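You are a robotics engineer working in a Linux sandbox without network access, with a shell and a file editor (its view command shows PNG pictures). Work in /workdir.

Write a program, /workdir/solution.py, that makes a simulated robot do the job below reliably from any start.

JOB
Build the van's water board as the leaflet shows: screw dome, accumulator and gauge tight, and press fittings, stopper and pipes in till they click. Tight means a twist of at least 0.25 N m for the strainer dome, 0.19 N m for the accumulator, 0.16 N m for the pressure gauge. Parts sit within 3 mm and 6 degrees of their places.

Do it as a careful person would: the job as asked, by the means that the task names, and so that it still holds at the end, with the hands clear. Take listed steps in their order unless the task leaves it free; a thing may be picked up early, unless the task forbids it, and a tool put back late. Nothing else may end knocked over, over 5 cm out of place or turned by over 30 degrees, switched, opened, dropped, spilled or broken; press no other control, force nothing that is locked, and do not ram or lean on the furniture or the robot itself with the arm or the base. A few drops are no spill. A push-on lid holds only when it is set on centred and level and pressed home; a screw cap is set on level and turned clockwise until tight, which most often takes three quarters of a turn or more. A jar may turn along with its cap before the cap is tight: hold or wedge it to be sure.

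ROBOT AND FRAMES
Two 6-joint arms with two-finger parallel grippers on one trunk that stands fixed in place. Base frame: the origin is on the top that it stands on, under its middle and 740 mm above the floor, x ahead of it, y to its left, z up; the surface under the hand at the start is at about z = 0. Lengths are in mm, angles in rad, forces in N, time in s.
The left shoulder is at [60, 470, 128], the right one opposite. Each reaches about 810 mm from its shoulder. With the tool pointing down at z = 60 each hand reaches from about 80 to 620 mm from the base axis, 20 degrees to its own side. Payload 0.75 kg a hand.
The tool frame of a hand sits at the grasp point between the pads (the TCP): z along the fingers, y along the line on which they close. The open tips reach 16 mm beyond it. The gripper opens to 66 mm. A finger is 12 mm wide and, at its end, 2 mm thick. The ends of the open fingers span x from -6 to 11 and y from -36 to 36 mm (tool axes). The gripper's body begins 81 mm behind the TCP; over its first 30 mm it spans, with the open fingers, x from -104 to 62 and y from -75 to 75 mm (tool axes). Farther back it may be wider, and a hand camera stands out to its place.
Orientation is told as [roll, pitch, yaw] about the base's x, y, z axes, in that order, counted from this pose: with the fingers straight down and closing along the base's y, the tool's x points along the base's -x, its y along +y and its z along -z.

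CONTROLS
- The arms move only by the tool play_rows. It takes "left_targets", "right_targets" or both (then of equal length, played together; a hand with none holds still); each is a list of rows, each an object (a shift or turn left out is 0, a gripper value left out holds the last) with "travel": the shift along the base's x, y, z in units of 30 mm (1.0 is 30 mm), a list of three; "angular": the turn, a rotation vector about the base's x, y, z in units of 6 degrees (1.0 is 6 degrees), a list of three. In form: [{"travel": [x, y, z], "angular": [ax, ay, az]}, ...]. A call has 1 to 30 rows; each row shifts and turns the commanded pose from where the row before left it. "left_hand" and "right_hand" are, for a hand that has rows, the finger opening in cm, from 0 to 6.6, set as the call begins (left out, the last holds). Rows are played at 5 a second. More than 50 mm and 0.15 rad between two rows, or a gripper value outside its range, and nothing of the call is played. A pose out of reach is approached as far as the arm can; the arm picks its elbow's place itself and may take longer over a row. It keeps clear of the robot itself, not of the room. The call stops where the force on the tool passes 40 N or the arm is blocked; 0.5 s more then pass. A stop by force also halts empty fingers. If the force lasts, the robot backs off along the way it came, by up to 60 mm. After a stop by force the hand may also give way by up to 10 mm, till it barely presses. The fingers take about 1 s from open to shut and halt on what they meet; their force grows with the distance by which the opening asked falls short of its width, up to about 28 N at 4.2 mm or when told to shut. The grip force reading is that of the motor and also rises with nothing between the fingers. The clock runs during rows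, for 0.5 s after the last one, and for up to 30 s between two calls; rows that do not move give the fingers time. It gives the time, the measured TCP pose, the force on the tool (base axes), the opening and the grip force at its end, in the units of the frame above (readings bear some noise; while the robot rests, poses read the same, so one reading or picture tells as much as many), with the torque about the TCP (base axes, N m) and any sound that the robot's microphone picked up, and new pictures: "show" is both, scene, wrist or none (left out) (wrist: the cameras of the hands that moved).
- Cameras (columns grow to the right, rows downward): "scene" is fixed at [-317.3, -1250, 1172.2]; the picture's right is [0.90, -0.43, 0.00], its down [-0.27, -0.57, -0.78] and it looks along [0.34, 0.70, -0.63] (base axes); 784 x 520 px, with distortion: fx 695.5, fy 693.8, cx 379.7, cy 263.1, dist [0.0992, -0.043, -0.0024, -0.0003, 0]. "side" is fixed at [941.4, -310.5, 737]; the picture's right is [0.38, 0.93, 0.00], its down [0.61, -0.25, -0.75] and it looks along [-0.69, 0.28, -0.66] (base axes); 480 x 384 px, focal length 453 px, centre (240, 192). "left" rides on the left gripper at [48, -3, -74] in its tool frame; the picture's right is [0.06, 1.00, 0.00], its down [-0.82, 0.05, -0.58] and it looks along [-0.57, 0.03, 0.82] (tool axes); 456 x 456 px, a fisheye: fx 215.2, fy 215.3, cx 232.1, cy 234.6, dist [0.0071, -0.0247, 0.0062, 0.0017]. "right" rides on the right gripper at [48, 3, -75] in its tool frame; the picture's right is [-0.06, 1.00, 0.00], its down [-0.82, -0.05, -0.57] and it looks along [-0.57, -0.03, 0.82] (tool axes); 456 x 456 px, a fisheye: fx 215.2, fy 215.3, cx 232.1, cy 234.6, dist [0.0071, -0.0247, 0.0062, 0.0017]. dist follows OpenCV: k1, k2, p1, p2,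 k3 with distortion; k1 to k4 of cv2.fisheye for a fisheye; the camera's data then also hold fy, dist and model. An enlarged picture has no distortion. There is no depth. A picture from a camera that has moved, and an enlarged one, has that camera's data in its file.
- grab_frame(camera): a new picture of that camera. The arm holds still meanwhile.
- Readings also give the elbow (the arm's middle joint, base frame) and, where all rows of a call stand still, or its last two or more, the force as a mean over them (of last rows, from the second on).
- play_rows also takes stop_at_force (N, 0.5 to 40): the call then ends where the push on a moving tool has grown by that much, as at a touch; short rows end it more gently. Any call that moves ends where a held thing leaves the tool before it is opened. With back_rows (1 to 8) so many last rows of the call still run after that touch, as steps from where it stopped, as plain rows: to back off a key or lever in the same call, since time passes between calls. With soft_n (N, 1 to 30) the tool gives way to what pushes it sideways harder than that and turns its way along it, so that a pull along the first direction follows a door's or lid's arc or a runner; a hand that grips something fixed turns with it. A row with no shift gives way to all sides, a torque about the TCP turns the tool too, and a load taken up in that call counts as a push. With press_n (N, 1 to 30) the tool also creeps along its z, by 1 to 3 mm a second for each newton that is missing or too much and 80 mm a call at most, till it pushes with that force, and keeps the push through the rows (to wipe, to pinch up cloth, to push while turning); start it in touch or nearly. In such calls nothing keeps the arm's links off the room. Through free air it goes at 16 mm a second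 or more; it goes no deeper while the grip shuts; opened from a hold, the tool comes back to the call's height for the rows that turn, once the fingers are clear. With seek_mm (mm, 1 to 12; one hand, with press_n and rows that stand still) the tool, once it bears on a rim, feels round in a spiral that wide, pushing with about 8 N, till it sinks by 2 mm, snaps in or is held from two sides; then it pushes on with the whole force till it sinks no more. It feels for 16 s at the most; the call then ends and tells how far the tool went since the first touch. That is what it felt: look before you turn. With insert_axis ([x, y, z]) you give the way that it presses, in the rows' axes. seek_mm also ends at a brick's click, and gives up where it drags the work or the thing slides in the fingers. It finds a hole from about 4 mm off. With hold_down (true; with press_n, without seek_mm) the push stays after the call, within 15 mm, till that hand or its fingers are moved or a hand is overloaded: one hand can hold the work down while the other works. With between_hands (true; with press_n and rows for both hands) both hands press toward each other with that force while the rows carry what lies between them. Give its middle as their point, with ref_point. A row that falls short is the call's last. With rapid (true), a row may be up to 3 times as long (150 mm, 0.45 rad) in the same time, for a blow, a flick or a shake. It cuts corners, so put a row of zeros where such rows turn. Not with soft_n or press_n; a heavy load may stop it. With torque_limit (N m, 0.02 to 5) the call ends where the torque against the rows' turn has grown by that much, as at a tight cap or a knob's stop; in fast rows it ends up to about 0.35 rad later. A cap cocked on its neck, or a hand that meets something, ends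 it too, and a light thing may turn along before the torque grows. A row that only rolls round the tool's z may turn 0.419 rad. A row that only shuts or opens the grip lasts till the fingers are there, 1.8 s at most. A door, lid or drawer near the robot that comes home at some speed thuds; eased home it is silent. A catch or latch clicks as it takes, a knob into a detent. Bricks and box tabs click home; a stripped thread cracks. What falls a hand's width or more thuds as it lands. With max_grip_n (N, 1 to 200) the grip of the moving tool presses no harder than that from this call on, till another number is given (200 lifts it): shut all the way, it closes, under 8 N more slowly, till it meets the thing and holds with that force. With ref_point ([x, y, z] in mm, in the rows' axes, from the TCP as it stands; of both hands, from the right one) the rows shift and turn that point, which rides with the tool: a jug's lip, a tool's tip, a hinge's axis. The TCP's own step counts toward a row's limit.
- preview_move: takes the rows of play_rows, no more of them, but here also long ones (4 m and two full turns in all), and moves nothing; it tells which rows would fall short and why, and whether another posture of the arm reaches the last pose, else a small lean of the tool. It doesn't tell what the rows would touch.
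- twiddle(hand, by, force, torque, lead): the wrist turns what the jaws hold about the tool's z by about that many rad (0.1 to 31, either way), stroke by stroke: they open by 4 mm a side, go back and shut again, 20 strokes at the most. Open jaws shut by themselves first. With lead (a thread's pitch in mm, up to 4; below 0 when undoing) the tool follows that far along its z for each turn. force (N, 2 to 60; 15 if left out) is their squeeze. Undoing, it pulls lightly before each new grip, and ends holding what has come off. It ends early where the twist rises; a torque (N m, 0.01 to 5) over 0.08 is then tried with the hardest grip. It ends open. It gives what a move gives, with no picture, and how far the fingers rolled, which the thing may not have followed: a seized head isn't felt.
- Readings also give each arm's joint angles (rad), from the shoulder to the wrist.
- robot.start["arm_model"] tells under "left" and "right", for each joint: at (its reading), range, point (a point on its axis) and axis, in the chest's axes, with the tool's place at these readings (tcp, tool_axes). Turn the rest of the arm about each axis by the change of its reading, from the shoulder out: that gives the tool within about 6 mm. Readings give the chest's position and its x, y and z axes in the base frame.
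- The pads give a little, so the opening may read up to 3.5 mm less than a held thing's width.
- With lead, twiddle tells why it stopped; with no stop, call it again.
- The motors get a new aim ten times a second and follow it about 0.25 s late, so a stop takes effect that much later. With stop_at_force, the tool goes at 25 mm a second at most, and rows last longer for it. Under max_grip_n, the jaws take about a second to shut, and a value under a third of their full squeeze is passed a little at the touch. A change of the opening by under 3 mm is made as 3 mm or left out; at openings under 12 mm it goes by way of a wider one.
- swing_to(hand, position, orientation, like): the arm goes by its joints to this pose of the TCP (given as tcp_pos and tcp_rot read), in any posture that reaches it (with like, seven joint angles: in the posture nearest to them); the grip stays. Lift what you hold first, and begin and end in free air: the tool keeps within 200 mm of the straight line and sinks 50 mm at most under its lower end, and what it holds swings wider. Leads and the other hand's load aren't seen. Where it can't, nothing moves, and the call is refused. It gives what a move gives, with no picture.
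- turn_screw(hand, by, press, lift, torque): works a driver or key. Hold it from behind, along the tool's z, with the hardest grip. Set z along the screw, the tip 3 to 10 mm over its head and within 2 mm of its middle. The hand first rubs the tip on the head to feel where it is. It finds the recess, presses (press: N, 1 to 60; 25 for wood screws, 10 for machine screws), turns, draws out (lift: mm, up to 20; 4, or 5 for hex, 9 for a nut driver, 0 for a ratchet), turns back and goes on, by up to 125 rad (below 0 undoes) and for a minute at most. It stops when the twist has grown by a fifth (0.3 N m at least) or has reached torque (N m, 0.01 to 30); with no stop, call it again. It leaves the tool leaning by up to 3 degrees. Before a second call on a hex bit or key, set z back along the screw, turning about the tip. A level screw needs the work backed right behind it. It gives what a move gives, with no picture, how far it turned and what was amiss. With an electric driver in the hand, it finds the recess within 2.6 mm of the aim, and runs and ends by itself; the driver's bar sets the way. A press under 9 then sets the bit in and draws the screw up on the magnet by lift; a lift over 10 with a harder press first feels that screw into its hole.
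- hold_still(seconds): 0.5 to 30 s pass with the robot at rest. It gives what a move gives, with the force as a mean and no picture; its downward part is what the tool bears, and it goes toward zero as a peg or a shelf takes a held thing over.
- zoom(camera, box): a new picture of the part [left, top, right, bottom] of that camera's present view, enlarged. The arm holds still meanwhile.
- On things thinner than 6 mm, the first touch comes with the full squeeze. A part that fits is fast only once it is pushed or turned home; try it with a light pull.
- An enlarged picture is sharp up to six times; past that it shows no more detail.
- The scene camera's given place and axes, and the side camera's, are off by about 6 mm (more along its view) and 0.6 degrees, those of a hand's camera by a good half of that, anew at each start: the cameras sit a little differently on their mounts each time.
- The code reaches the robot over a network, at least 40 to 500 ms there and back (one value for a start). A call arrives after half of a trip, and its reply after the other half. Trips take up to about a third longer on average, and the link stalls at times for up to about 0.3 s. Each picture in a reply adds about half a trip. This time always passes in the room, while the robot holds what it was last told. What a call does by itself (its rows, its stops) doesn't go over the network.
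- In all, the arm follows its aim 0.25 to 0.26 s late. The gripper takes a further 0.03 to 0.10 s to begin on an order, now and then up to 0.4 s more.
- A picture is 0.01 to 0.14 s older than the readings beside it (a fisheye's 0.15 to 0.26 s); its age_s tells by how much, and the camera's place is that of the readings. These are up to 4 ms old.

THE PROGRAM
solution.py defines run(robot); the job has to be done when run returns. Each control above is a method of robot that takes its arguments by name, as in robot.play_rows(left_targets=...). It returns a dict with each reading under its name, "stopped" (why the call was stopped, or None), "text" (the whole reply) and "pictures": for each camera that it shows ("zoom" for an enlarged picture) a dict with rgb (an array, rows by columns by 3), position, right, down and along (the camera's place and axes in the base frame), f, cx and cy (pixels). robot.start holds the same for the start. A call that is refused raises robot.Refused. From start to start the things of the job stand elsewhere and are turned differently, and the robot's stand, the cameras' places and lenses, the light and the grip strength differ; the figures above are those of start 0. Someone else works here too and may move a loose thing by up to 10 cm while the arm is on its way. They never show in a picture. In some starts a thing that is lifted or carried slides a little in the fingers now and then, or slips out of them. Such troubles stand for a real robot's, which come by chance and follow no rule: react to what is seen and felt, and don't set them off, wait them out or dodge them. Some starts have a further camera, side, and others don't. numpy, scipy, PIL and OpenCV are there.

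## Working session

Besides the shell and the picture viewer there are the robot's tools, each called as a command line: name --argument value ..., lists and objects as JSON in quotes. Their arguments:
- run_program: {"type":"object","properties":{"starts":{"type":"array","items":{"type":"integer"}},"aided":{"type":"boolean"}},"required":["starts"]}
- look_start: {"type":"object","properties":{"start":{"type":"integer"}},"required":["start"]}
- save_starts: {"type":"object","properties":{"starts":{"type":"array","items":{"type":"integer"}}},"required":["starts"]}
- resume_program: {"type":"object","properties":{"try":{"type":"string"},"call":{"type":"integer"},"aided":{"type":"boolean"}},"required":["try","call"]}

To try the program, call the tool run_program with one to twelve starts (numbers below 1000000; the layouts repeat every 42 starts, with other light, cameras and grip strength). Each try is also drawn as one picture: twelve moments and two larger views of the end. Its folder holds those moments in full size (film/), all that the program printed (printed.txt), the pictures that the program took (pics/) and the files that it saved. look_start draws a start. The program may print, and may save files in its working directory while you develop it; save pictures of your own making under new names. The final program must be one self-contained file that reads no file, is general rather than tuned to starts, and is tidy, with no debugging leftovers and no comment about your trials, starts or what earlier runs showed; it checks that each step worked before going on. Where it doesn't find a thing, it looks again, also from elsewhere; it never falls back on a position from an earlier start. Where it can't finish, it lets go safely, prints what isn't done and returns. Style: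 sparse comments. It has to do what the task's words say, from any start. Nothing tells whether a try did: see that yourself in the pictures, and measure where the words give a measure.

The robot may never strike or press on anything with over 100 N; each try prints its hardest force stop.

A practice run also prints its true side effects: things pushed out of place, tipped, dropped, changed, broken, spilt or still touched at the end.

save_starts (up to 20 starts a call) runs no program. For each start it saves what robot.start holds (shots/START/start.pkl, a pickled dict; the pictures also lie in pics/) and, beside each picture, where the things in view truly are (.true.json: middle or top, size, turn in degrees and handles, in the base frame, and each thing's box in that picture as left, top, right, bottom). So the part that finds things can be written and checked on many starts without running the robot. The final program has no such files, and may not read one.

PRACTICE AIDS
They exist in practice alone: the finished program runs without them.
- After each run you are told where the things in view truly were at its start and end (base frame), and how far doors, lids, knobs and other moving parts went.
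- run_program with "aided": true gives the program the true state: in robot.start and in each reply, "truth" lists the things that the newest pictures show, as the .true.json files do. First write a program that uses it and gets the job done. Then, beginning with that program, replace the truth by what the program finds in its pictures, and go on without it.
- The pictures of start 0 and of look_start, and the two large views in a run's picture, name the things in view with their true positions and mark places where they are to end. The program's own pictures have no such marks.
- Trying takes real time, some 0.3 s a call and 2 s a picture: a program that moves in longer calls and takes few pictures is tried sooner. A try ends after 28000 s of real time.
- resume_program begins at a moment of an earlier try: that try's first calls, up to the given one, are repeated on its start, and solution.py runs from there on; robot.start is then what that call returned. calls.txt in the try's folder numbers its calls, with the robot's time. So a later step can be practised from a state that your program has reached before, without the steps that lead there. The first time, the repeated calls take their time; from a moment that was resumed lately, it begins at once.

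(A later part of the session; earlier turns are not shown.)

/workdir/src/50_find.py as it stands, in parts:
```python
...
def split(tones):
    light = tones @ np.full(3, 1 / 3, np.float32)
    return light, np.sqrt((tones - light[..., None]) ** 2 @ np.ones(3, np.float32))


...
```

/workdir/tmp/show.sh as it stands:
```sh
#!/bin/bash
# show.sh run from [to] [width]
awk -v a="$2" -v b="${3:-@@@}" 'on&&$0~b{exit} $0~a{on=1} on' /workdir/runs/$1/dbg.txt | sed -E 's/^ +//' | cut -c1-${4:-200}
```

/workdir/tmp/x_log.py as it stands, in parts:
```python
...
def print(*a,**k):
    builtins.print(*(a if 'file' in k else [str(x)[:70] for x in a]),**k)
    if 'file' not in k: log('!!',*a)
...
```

```bash
cd /workdir; grep -E "(seen|UNSEEN) dome" runs/025_start60/dbg.txt | head -1; tmp/show.sh 025_start60 "INSTALL dome" "@@" 170 | head -70
```

```text
 seen dome [480.0 384.0 30.4] [.36 .02 .93] [8.6 .60 .90] [4.9 .56 .90]
INSTALL dome
PICK dome left tilt 11.2 at 30.0 open 66.0 [471.1 383.5 7.4] [.36 .02 .93]
#86 t199 r16 [367.3 -477.8 331.6] 12.8 F [6 -1 6]
#87 t200 l2 [382.1 108.1 128.4] .20 F [2 0 -2] w 65.8 .00
#88 t204 l13 [492.9 385.1 81.0] 10.8 F [-1 -1 1]
look32 l .82 [-.22 .03 -.22]
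seen dome [480.4 384.4 29.5] [.35 .00 .94] moved [.39 .44 -.93] [14.5 .59 1.7]
#90 t206 l3 [488.7 382.3 66.5] 10.3 F [3 0 3]
#91 t207 l2 [487.7 383.1 66.0] 10.5 F [8 -1 -1]
#92 t209 l6 [482.2 383.8 33.9] 10.6 F [1 -1 2]
#93 t212 l5 [481.5 384.3 32.4] 10.6 F [-1 0 1] w 50.6 13.2
#94 t214 l6 tip [471.5 385.1 37.6] [.35 .01] F [-1 -1 -5] w 50.6 13.2
HOVER dome left tilt 10.0 at 30.0 open 66.0 [382.0 108.0 59.0] [.00 .00 1.0]
#95 t218 l16 tip [382.8 106.3 117.7] [-.00 -.00] F [-6 8 -4] w 50.6 13.4
look33 l .89 [-.48 .25 .19]
#97 t222 r15 [432.3 -4.4 203.0] 46.6 F [-6 -4 -1]
look34 r .85 [.01 .09 .03]
hold [33, 34] [9.7 .52 1.2] [-1.2 .59 .57 -.17 -2.3 .01]
#99 t224 l3 tip [380.8 108.5 102.4] [.00 .00] F [0 -2 3] w 50.6 13.2
look35 l .89 [.02 .16 -.17]
look36 r .85 [-.00 .01 -.07]
hold [35, 36] [13.7 .54 1.5] [-4.0 -.15 1.5 -.07 -2.7 .01]
#102 t228 l8 tip [381.2 109.2 67.3] [-.00 .00] F [0 -2 2] w 50.6 13.0
#103 t229 l2 tip [381.2 109.0 62.0] [.00 -.00] F [-8 7 -3] w 50.6 13.5
#104 t230 l2 tip [382.5 108.1 65.4] [.00 -.00] F [-4 5 -2] w 50.6 12.8
#105 t232 l2 tip [382.2 107.3 62.7] [-.00 .00] F [6 -8 1] w 50.6 13.5
#106 t233 l3 tip [381.0 109.0 56.0] [.00 -.00] F [1 -1 7] w 50.4 13.8
#107 t234 l3 tip [381.3 109.6 56.0] [.00 -.00] F [1 -1 -1] w 50.4 13.3
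press 0
#108 t236 l5 tip [381.8 109.0 56.2] [.00 -.00] F [2 -3 1] w 50.4 13.7
#109 t238 l2 [380.5 111.5 85.6] 4.8 F [3 -4 1] w 65.5 .10
#110 t240 l6 [377.5 114.2 125.2] 4.2 F [1 -1 -5]
CHECK dome
look37 l .89 [.29 .00 .03]
look38 r .85 [.05 .02 -.05]
UNSEEN dome [-2.8 .21 -2.5] [-3.4 .25 -2.5]
SEARCH dome
#113 t245 r15 [364.2 -479.3 329.7] 12.5 F [6 0 6]
#114 t248 l10 [322.5 80.7 210.2] 14.0 F [-1 0 -5]
look39 l .94 [.16 -.17 .06]
#116 t252 l11 [188.6 149.5 200.3] .58 F [3 -8 2]
look40 l .89 [.22 .06 -.07]
#118 t254 l7 [247.9 320.1 190.7] 14.2 F [4 -4 1]
look41 l .94 [-.20 .11 .11]
#120 t259 l18 [493.8 241.5 229.9] 11.4 F [-10 5 -4]
look42 l .88 [-.07 .11 -.02]
#122 t264 l19 [453.2 426.1 210.9] .16 F [9 -3 3]
look43 l .88 [.09 -.12 -.06]
#124 t268 l12 [290.4 433.2 188.1] 5.6 F [7 0 2]
look44 l .90 [-.30 -.03 .24]
#126 t271 l6 [362.8 521.6 332.2] 10.2 F [-6 -2 -7]
#127 t274 r11 [304.5 -449.3 193.1] 5.5 F [6 -2 3]
look45 r .86 [.46 -1.2 .23]
#129 t278 r13 [452.1 -433.4 211.0] .26 F [-9 0 -3]
look46 r .81 [-.23 .22 .01]
#131 t283 r19 [496.6 -240.0 229.5] 11.2 F [-10 -5 -4]
look47 r .69 [-.60 -.50 -.18]
#133 t288 r18 [240.2 -301.1 189.3] 14.3 F [5 2 1]
look48 r .91 [-.02 -.36 .37]
#135 t290 r7 [183.9 -117.5 201.6] .33 F [-2 -7 -2]
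look49 r .89 [-.33 .30 .01]
#137 t294 r10 [326.3 -78.8 208.4] 14.3 F [-4 -6 -3]
look50 r .86 [.03 .09 .02]
seen accumulator [255.7 331.9 37.2] [.93 .37 -.02] [122.5 .76 2.0] [116.7 .74 2.0]
seen blue fitting [464.3 -363.1 21.1] [.26 .97 -.01] [46.4 .76 1.7] [46.3 .76 1.7]
seen green fitting [191.8 -342.5 20.6] [-.10 -.99 .00] [49.0 .77 1.8] [48.0 .76 1.8]
seen red fitting [377.0 -434.8 19.5] [.14 -.94 -.31] [50.1 .78 1.8] [49.6 .77 1.8]
seen blue pipe [379.9 -300.0 49.3] [-.00 .01 1.0] [28.5 .90 1.1] [.00 .00 .68]
seen green pipe [379.8 -369.9 49.0] [.00 .00 1.0] [30.0 .86 1.2]
seen red pipe [379.9 -229.9 49.1] [-.00 .00 1.0] [32.1 .92 1.3]
```

```bash
cd /workdir; grep -E "(seen|UNSEEN) dome|^PICK" runs/025_start60/dbg.txt | cut -c1-140 | sed -n '5,22p'; cd tmp; S=70 python t16.py 025_start60 dome 32 33 34 35 36 37 38 42
```

```text
 seen dome [480.4 384.4 29.5] [.35 .00 .94] moved [.39 .44 -.93] [14.5 .59 1.7]
 UNSEEN dome [-2.8 .21 -2.5] [-3.4 .25 -2.5]
 seen dome [485.3 30.3 30.3] [-.75 .61 .25] [3.6 .50 .74] [.42 .36 .42]
PICK dome left tilt 25.3 at 30.0 open 66.0 [503.7 15.2 24.0] [-.75 .61 .25]
 UNSEEN dome [-2.3 .48 -.43]
 seen dome [484.7 29.9 32.5] [-.75 .55 .36] moved [-.64 -.36 2.3] [3.1 .45 .63] [1.7 .35 .79]
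PICK dome left tilt 22.7 at 33.9 open 66.0 [503.2 16.4 23.6] [-.75 .55 .36]
 UNSEEN dome [-.11 .38 -.04]
 UNSEEN dome [1.4 .31 .60] [1.1 .40 .74]
 seen dome [485.6 31.5 30.2] [-.77 .58 .27] [4.7 .58 .74] [1.1 .29 .68]
PICK dome left tilt 35.5 at 33.9 open 64.0 [504.5 17.2 23.4] [-.77 .58 .27]
 UNSEEN dome [.28 .49 .05]
 seen dome [486.6 32.5 33.7] [-.67 .58 .47] moved [1.0 1.0 3.5] [3.3 .43 .74] [2.2 .34 .78]
PICK dome left tilt 12.1 at 30.0 open 66.0 [503.0 18.1 22.1] [-.67 .58 .47]
 UNSEEN dome [1.3 .49 .23]
 seen dome [484.9 33.7 32.5] [-.65 .38 .66] moved [-1.7 1.3 -1.1] [2.3 .41 .81] [2.1 .40 .81]
PICK dome left tilt 13.6 at 30.0 open 66.0 [500.8 24.3 16.2] [-.65 .38 .66]
 UNSEEN dome [1.0 .46 .25]
```

View /workdir/tmp/a.png

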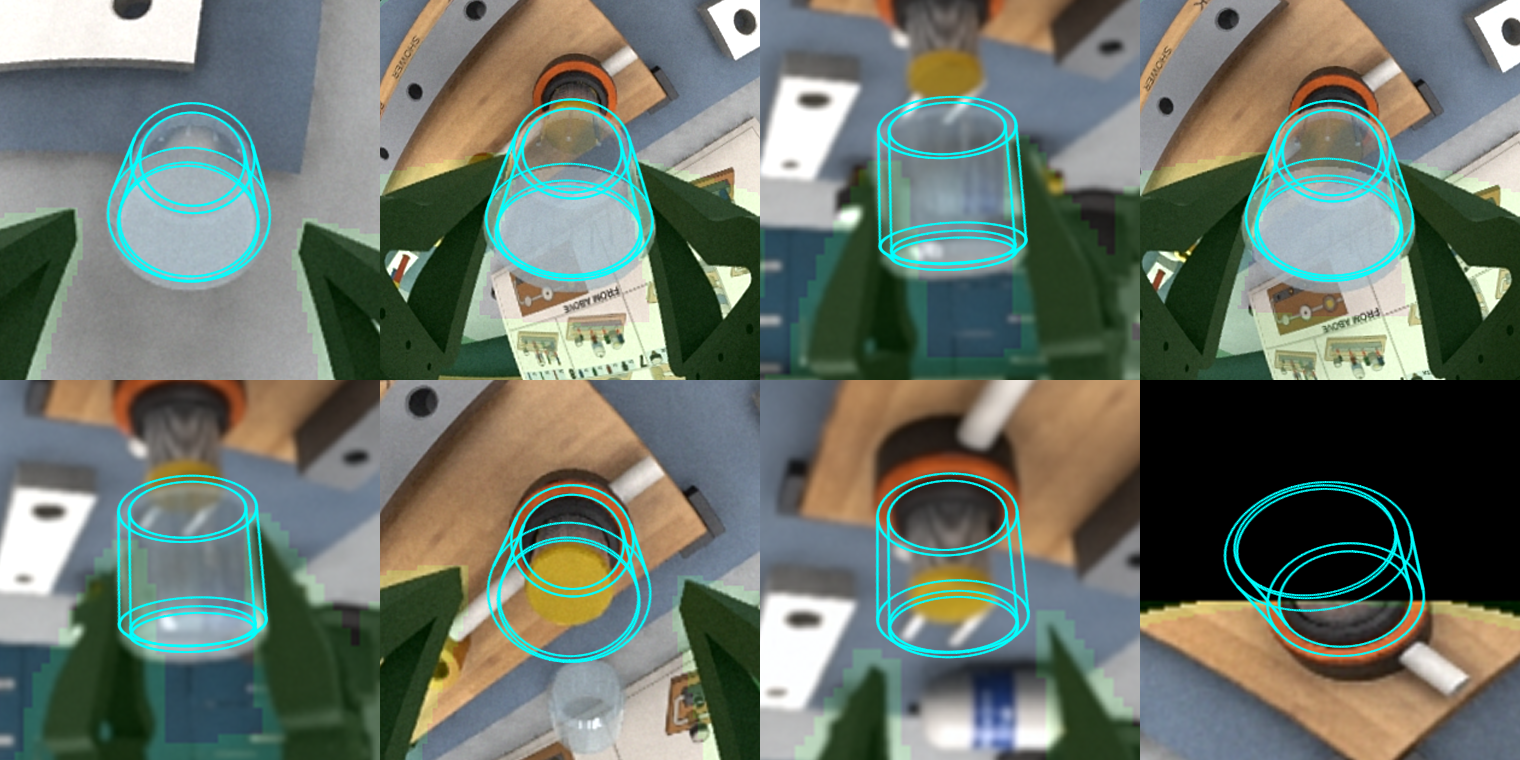

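```bash
cd /workdir; cat > solution.py <<'E'
def run(robot):
    def tr(tag):
        r=robot.grab_frame(camera='left'); print(tag,r['t'],r['left_grip_width'],r['left_tcp_pos'],[(t['centre'],t.get('yaw')) for t in r['truth'] if t['name']=='strainer dome'])
    tr('a')
    r=robot.play_rows(left_targets=[{'travel':[0,0,0],'angular':[0,0,0]}]*2,left_hand=6.6,max_grip_n=200); print([l for l in r['text'].split('\n') if 'heard' in l]); tr('open')
    for i in range(4):
        r=robot.play_rows(left_targets=[{'travel':[0,0,.35],'angular':[0,0,0]}]); print([l for l in r['text'].split('\n') if 'heard' in l]); tr('up')
E
```

```text
(no output)
```

resume_program --try "025_start60" --call 108 --aided true

```text
start 60: the program crashed; ended at 237 s after 1 calls; force stops 0; side effects: wb dome is still touched; picture: runs/026_start60/film.png
truly, at the start (base frame, mm): dome seal middle [325.0, 230.0, 19.0], turned -90.0 degrees; strainer screen middle [198.0, 201.0, 31.0], turned -64.0 degrees; strainer dome middle [483.0, 364.0, 31.0], turned -74.0 degrees; accumulator middle [255.0, 312.0, 36.0], turned -64.0 degrees; pressure gauge middle [345.0, 372.0, 32.0], turned -78.0 degrees; check fitting middle [465.0, -383.0, 21.0], turned -16.0 degrees; pipe tail middle [380.0, -320.0, 49.0], turned -90.0 degrees; check fitting middle [192.0, -363.0, 21.0], turned 173.0 degrees; pipe tail middle [380.0, -390.0, 49.0], turned -90.0 degrees; check fitting middle [377.0, -455.0, 20.0], turned -126.0 degrees; pipe tail middle [380.0, -250.0, 49.0], turned -90.0 degrees; port stopper middle [545.0, -232.0, 11.0], turned 30.0 degrees; manifold plate middle [340.0, -20.0, 36.0], turned -90.0 degrees; water kit board middle [330.0, -20.0, 15.0], turned -90.0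 degrees; water board leaflet middle [607.0, 1.0, 133.0], turned -90.0 degrees
truly, at the end (base frame, mm): dome seal middle [382.0, 88.0, 51.0], turned 106.0 degrees; strainer screen middle [382.0, 88.0, 73.0], turned 35.0 degrees; strainer dome middle [380.0, 91.0, 86.0], turned -121.0 degrees; accumulator middle [255.0, 312.0, 36.0], turned -64.0 degrees; pressure gauge middle [345.0, 372.0, 32.0], turned -78.0 degrees; check fitting middle [465.0, -383.0, 21.0], turned -15.0 degrees; pipe tail middle [380.0, -320.0, 49.0], turned -90.0 degrees; check fitting middle [192.0, -363.0, 21.0], turned 173.0 degrees; pipe tail middle [380.0, -390.0, 49.0], turned -90.0 degrees; check fitting middle [377.0, -455.0, 19.0], turned -126.0 degrees; pipe tail middle [380.0, -250.0, 49.0], turned -90.0 degrees; port stopper middle [545.0, -232.0, 11.0], turned 30.0 degrees; manifold plate middle [340.0, -20.0, 36.0], turned -90.0 degrees; water kit board middle [330.0, -20.0, 15.0], turned -90.0 degrees; water board leaflet middle [607.0, 1.0, 133.0], turned -90.0 degrees; wire spool middle [870.0, 10.0, 193.0], turned 90.0 degrees
Traceback (most recent call last):
  File "solution.py", line 4, in run
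    tr('a')
    ~~^^^^^
  File "solution.py", line 3, in tr
    r=robot.grab_frame(camera='left'); print(tag,r['t'],r['left_grip_width'],r['left_tcp_pos'],[(t['centre'],t.get('yaw')) for t in r['truth'] if t['name']=='strainer dome'])
                                                 ~^^^^^
KeyError: 't'
```

```bash
cd /workdir; sed -i "s/r\['t'\],//" solution.py
```

```text
(no output)
```

resume_program --try "025_start60" --call 108 --aided true

```text
start 60: the program crashed; ended at 237 s after 1 calls; force stops 0; side effects: wb dome is still touched; picture: runs/027_start60/film.png
truly, at the start (base frame, mm): dome seal middle [325.0, 230.0, 19.0], turned -90.0 degrees; strainer screen middle [198.0, 201.0, 31.0], turned -64.0 degrees; strainer dome middle [483.0, 364.0, 31.0], turned -74.0 degrees; accumulator middle [255.0, 312.0, 36.0], turned -64.0 degrees; pressure gauge middle [345.0, 372.0, 32.0], turned -78.0 degrees; check fitting middle [465.0, -383.0, 21.0], turned -16.0 degrees; pipe tail middle [380.0, -320.0, 49.0], turned -90.0 degrees; check fitting middle [192.0, -363.0, 21.0], turned 173.0 degrees; pipe tail middle [380.0, -390.0, 49.0], turned -90.0 degrees; check fitting middle [377.0, -455.0, 20.0], turned -126.0 degrees; pipe tail middle [380.0, -250.0, 49.0], turned -90.0 degrees; port stopper middle [545.0, -232.0, 11.0], turned 30.0 degrees; manifold plate middle [340.0, -20.0, 36.0], turned -90.0 degrees; water kit board middle [330.0, -20.0, 15.0], turned -90.0 degrees; water board leaflet middle [607.0, 1.0, 133.0], turned -90.0 degrees
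truly, at the end (base frame, mm): dome seal middle [382.0, 88.0, 51.0], turned 106.0 degrees; strainer screen middle [382.0, 88.0, 73.0], turned 35.0 degrees; strainer dome middle [380.0, 91.0, 86.0], turned -121.0 degrees; accumulator middle [255.0, 312.0, 36.0], turned -64.0 degrees; pressure gauge middle [345.0, 372.0, 32.0], turned -78.0 degrees; check fitting middle [465.0, -383.0, 21.0], turned -15.0 degrees; pipe tail middle [380.0, -320.0, 49.0], turned -90.0 degrees; check fitting middle [192.0, -363.0, 21.0], turned 173.0 degrees; pipe tail middle [380.0, -390.0, 49.0], turned -90.0 degrees; check fitting middle [377.0, -455.0, 19.0], turned -126.0 degrees; pipe tail middle [380.0, -250.0, 49.0], turned -90.0 degrees; port stopper middle [545.0, -232.0, 11.0], turned 30.0 degrees; manifold plate middle [340.0, -20.0, 36.0], turned -90.0 degrees; water kit board middle [330.0, -20.0, 15.0], turned -90.0 degrees; water board leaflet middle [607.0, 1.0, 133.0], turned -90.0 degrees; wire spool middle [870.0, 10.0, 193.0], turned 90.0 degrees
Traceback (most recent call last):
  File "solution.py", line 4, in run
    tr('a')
    ~~^^^^^
  File "solution.py", line 3, in tr
    r=robot.grab_frame(camera='left'); print(tag,r['left_grip_width'],r['left_tcp_pos'],[(t['centre'],t.get('yaw')) for t in r['truth'] if t['name']=='strainer dome'])
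                                                 ~^^^^^^^^^^^^^^^^^^^
KeyError: 'left_grip_width'
```

```bash
cd /workdir; sed -i "s/r\['left_grip_width'\],r\['left_tcp_pos'\],//" solution.py
```

```text
(no output)
```

resume_program --try "025_start60" --call 108 --aided true

```text
start 60: the program ran to its end; ended at 244 s after 11 calls; force stops 0; side effects: none; picture: runs/028_start60/film.png
truly, at the start (base frame, mm): dome seal middle [325.0, 230.0, 19.0], turned -90.0 degrees; strainer screen middle [198.0, 201.0, 31.0], turned -64.0 degrees; strainer dome middle [483.0, 364.0, 31.0], turned -74.0 degrees; accumulator middle [255.0, 312.0, 36.0], turned -64.0 degrees; pressure gauge middle [345.0, 372.0, 32.0], turned -78.0 degrees; check fitting middle [465.0, -383.0, 21.0], turned -16.0 degrees; pipe tail middle [380.0, -320.0, 49.0], turned -90.0 degrees; check fitting middle [192.0, -363.0, 21.0], turned 173.0 degrees; pipe tail middle [380.0, -390.0, 49.0], turned -90.0 degrees; check fitting middle [377.0, -455.0, 20.0], turned -126.0 degrees; pipe tail middle [380.0, -250.0, 49.0], turned -90.0 degrees; port stopper middle [545.0, -232.0, 11.0], turned 30.0 degrees; manifold plate middle [340.0, -20.0, 36.0], turned -90.0 degrees; water kit board middle [330.0, -20.0, 15.0], turned -90.0 degrees; water board leaflet middle [607.0, 1.0, 133.0], turned -90.0 degrees
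truly, at the end (base frame, mm): dome seal middle [382.0, 88.0, 51.0], turned 106.0 degrees; strainer screen middle [382.0, 88.0, 73.0], turned 34.0 degrees; strainer dome middle [484.0, -6.0, 31.0], turned 41.0 degrees; accumulator middle [255.0, 312.0, 36.0], turned -64.0 degrees; pressure gauge middle [345.0, 372.0, 32.0], turned -78.0 degrees; check fitting middle [465.0, -383.0, 21.0], turned -15.0 degrees; pipe tail middle [380.0, -320.0, 49.0], turned -90.0 degrees; check fitting middle [192.0, -363.0, 21.0], turned 173.0 degrees; pipe tail middle [380.0, -390.0, 49.0], turned -90.0 degrees; check fitting middle [377.0, -455.0, 19.0], turned -126.0 degrees; pipe tail middle [380.0, -250.0, 49.0], turned -90.0 degrees; port stopper middle [545.0, -232.0, 11.0], turned 30.0 degrees; manifold plate middle [340.0, -20.0, 36.0], turned -90.0 degrees; water kit board middle [330.0, -20.0, 15.0], turned -90.0 degrees; water board leaflet middle [607.0, 1.0, 133.0], turned -90.0 degrees; wire spool middle [870.0, 10.0, 193.0], turned 90.0 degrees
a [([380.0, 91.0, 86.0], -121.0)]
[]
open [([485.0, -4.0, 32.0], 44.0)]
[]
up [([484.0, -6.0, 31.0], 41.0)]
[]
up [([484.0, -6.0, 31.0], 41.0)]
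[]
up [([484.0, -6.0, 31.0], 41.0)]
[]
up [([484.0, -6.0, 31.0], 41.0)]
```

```bash
cd /workdir; cat build.sh; wc -l src/*.py; cat tmp/ed.py; cat tmp/x_log.py; cat tmp/x_r.py; cat tmp/show.sh
```

```text
#!/bin/bash
# usage: build.sh [extra files appended]
cd /workdir
cat src/[0-9]*.py "$@" > solution.py
python -m py_compile solution.py && rm -rf __pycache__
  103 src/10_base.py
  195 src/20_shapes.py
  217 src/30_view.py
  112 src/40_world.py
  157 src/50_find.py
  324 src/60_arm.py
  236 src/70_cell.py
  161 src/75_plan.py
  329 src/80_job.py
 1834 total
def sub(p,*pairs):
    s=open(p).read()
    for a,b in zip(pairs[::2],pairs[1::2]):
        assert a in s,(p,a); s=s.replace(a,b)
    open(p,'w').write(s)
def span(p,a,b,new):
    s=open(p).read(); i=s.index(a); j=s.index(b,i) if b else len(s); open(p,'w').write(s[:i]+new+s[j:])


import pickle,time,os,re,traceback,builtins
def print(*a,**k):
    builtins.print(*(a if 'file' in k else [str(x)[:70] for x in a]),**k)
    if 'file' not in k: log('!!',*a)
from PIL import Image
np.set_printoptions(linewidth=200,suppress=True,precision=2)
START=int(re.search(r'start(\d+)',os.getcwd()).group(1))
DBG=open('dbg.txt','w')
def fmt(x):
    if isinstance(x,np.ndarray): return '['+' '.join(fmt(v) for v in x)+']'
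    if isinstance(x,(float,np.floating)): return ('%.2f'%x).replace('0.','.') if abs(x)<.995 else '%.1f'%x
    return str(x)
def log(*a): print(*[fmt(x) for x in a if not(isinstance(x,str) and not x)],file=DBG,flush=True)
class Spy:
    def __init__(s,r): s.r=r; s.start=r.start; s.Refused=r.Refused; s.n=0; s.last=r.start
    def __getattr__(s,k):
        def f(**a): s.n+=1; s.last=getattr(s.r,k)(**a); return s.last
        return f
_init=Cell.__init__
def init(self,robot): _init(self,Spy(robot)); CELL[:]=[self]
Cell.__init__=init; CELL=[]
_play=Arm.play
def play(self,nudges,width=None,**k):
    try: _play(self,nudges,width,**k)
    finally:
        s=self.state; T=self.T
        extra=[l[:260] for l in s['text'].split('\n') if not re.match(r'(t:|left_|right_|chest|left joints|right joints|stops so|stopped:)',l)]
        log(f"  #{self.robot.n} t{s['t']:.0f} {self.name[0]}{len(nudges)}",*(('tip',self.held.T[:3,3],self.held.axis[:2]) if self.held else (T[:3,3],np.degrees(angle(T[:3,2],-Z)))),'F',np.int32(self.read('wrist_force').round()),*(('w',self.width,float(self.read('grasp_force'))) if width is not None or self.held else ()),*extra,self.q if extra and 'reach' in extra[0] else '')
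Arm.play=play
_look=Cell.look; NV=[0]
def pack(v):
    v=copy.copy(v); v.rgb=cv2.imencode('.png',np.uint8(np.round(v.rgb*255/v.white)))[1]; v.usable=cv2.imencode('.png',np.uint8(v.usable))[1]; return dict(v.__dict__)
def look(self,arm,picture=None):
    e=arm.camera(arm.q[None])[0][0]; v=_look(self,arm,picture); NV[0]+=1; v.n=NV[0]
    log(f'  look{NV[0]} {arm.name[0]}',v.share,gap(v.T,e)[:3])
    pickle.dump(dict(view=pack(v),parts={n:p.T for n,p in self.parts.items()},done=[n for n,p in self.parts.items() if p.done],tool=arm.T,width=arm.width,arm=arm.name,held=[(a.held and a.held.name,a.hold) for a in self.arms],leaflet=self.leaflet and self.leaflet.T,errors=[a.errors for a in self.arms],cal=[(a.doubt,a.sightings,a.mount) for a in self.arms],state={k:x for k,x in self.state.items() if k not in('pictures','truth','arm_model')},truth=self.robot.last.get('truth')),open(f'v{NV[0]}.pkl','wb'))
    return v
Cell.look=look
NS=[0]
def snap(c,P,tag,size=130):
    for cam in ('side','scene'):
        if cam not in c.robot.start['pictures']: continue
        v=View(c.robot.start['pictures'][cam]); Q=np.asarray(P,float)-Y*np.mean([a.errors[10] for a in c.arms]); u,w=v.project(Q); h=size/2*v.focal[0]/norm(Q-v.eye)
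        try: r=c.robot.zoom(camera=cam,box=[int(u-h*1.25),int(w-h),int(u+h*1.25),int(w+h)])
        except c.robot.Refused as e: continue
        Image.fromarray(r['pictures']['zoom']['rgb']).save(f'z{NS[0]:02d}_{tag}.png'); break
    NS[0]+=1
def wrap(cls,name,before=None,after=None):
    f=getattr(cls,name)
    def g(self,*a,**k):
        x=before(self,*a,**k) if before else None; r=f(self,*a,**k)
        if after: after(self,r,x,*a,**k)
        return r
    setattr(cls,name,g)
for _n in ('pick','set_down','hover','search','push_down','push_home','screw','install','check'):
    if hasattr(Job,_n): wrap(Job,_n,lambda s,p,*a,_n=_n,**k: log(_n.upper(),p.name,*((a[0].arm.name,'tilt',np.degrees(angle(a[0].tool[:3,2],-Z)),'at',apply(inv(a[0].T),a[0].tool[:3,3])[2],'open',a[0].opening,a[0].T[:3,3],a[0].T[:3,2]) if a and isinstance(a[0],Hold) else ())))
FITS=[]
wrap(Job,'fit',None,lambda s,r,*a:FITS.append(r))
wrap(Job,'measure',lambda s,a,v,*x:FITS.clear() or a.hold,lambda s,r,h,a,v,*x:log(' hold',[w.n for w in v],*[np.array(f[:3]) for f in FITS],gap(a.hold,h)*[1,1,1,57,57,57]))
wrap(Job,'accept',lambda s,p,f:p.T,lambda s,r,T,p,f:log(' seen' if r else ' UNSEEN',p.name,*((p.centre,p.axis) if r else ()),*(('moved',p.centre-apply(T,p.middle)) if r and T is not None else ()),*[np.array(x[:3]) for x in sorted(f,key=lambda x:-x.merit)[:2]]))
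wrap(Arm,'twist',None,lambda s,r,x,*a,**k:log('  twist',*a,'M',s.torque))
def yaws(s): return [(t['name'][:9],t['yaw']) for t in s.robot.grab_frame(camera=s.name).get('truth',[]) if norm(np.array(t['centre'][:2])-s.T[:2,3]+[0,s.errors[10]])<30 and re.search('r dome|accu|gauge',t['name'])]
_wu=Arm.wind_up
def wind_up(s,m):
    if 'truth' not in s.robot.start: return _wu(s,m)
    log('WIND',m,yaws(s),np.degrees(s.q[5])); r=_wu(s,m); log('WIND',r,yaws(s),np.degrees(s.q[5]))
    if r:
        for _ in range(4): s.twist(.005)
        log('WIND+',yaws(s),np.degrees(s.q[5]))
    return r
Arm.wind_up=wind_up
class Abort(BaseException): pass
NT=[0]; T0=time.time()
def _after(s,r,x,p):
    log('END',p.name,p.done,'real',int(time.time()-T0),'cpu',int(time.process_time()))
wrap(Job,'install',None,_after)
def _lg(s):
    NT[0]+=1
    if NT[0]>MAXT: raise Abort
wrap(Job,'let_go',_lg); MAXT=14
def run(robot):
    try: Job(robot).build()
    except Abort: builtins.print('ABORT')
wrap(Arm,'press',lambda s,p:log('  press',p))
def restore(robot,run,v):
    d=pickle.load(open(f'/workdir/runs/{run}/v{v}.pkl','rb')); s0=pickle.load(open(f'/workdir/shots/{START%42}/start.pkl','rb')); robot.start={**s0,**robot.start,'pictures':s0['pictures']}
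    c=Job(robot); c.leaflet=LEAFLET.placed(d['leaflet'])
    for n,T in d['parts'].items(): c.parts[n].T=T; c.parts[n].seen=True; c.parts[n].done=n in d['done']
    for a,e,(h,H) in zip(c.arms,d['errors'],d['held']): a.errors=e; a.held=h and c.parts[h]; a.hold=H
    for a,x in zip(c.arms,d.get('cal',())): a.doubt,a.sightings,a.mount=x
    return c

def run(robot):
    if START==4:
        c=restore(robot,'022_start4',28); p=c.parts['seal']
        for _ in range(2):
            c.push_down(p,43.6)
            if seated(p,49,2): break
    else:
        c=restore(robot,'022_start7',131); c.parts['green pipe'].done=True
        c.install(c.parts['red pipe'])
#!/bin/bash
# show.sh run from [to] [width]
awk -v a="$2" -v b="${3:-@@@}" 'on&&$0~b{exit} $0~a{on=1} on' /workdir/runs/$1/dbg.txt | sed -E 's/^ +//' | cut -c1-${4:-200}
```

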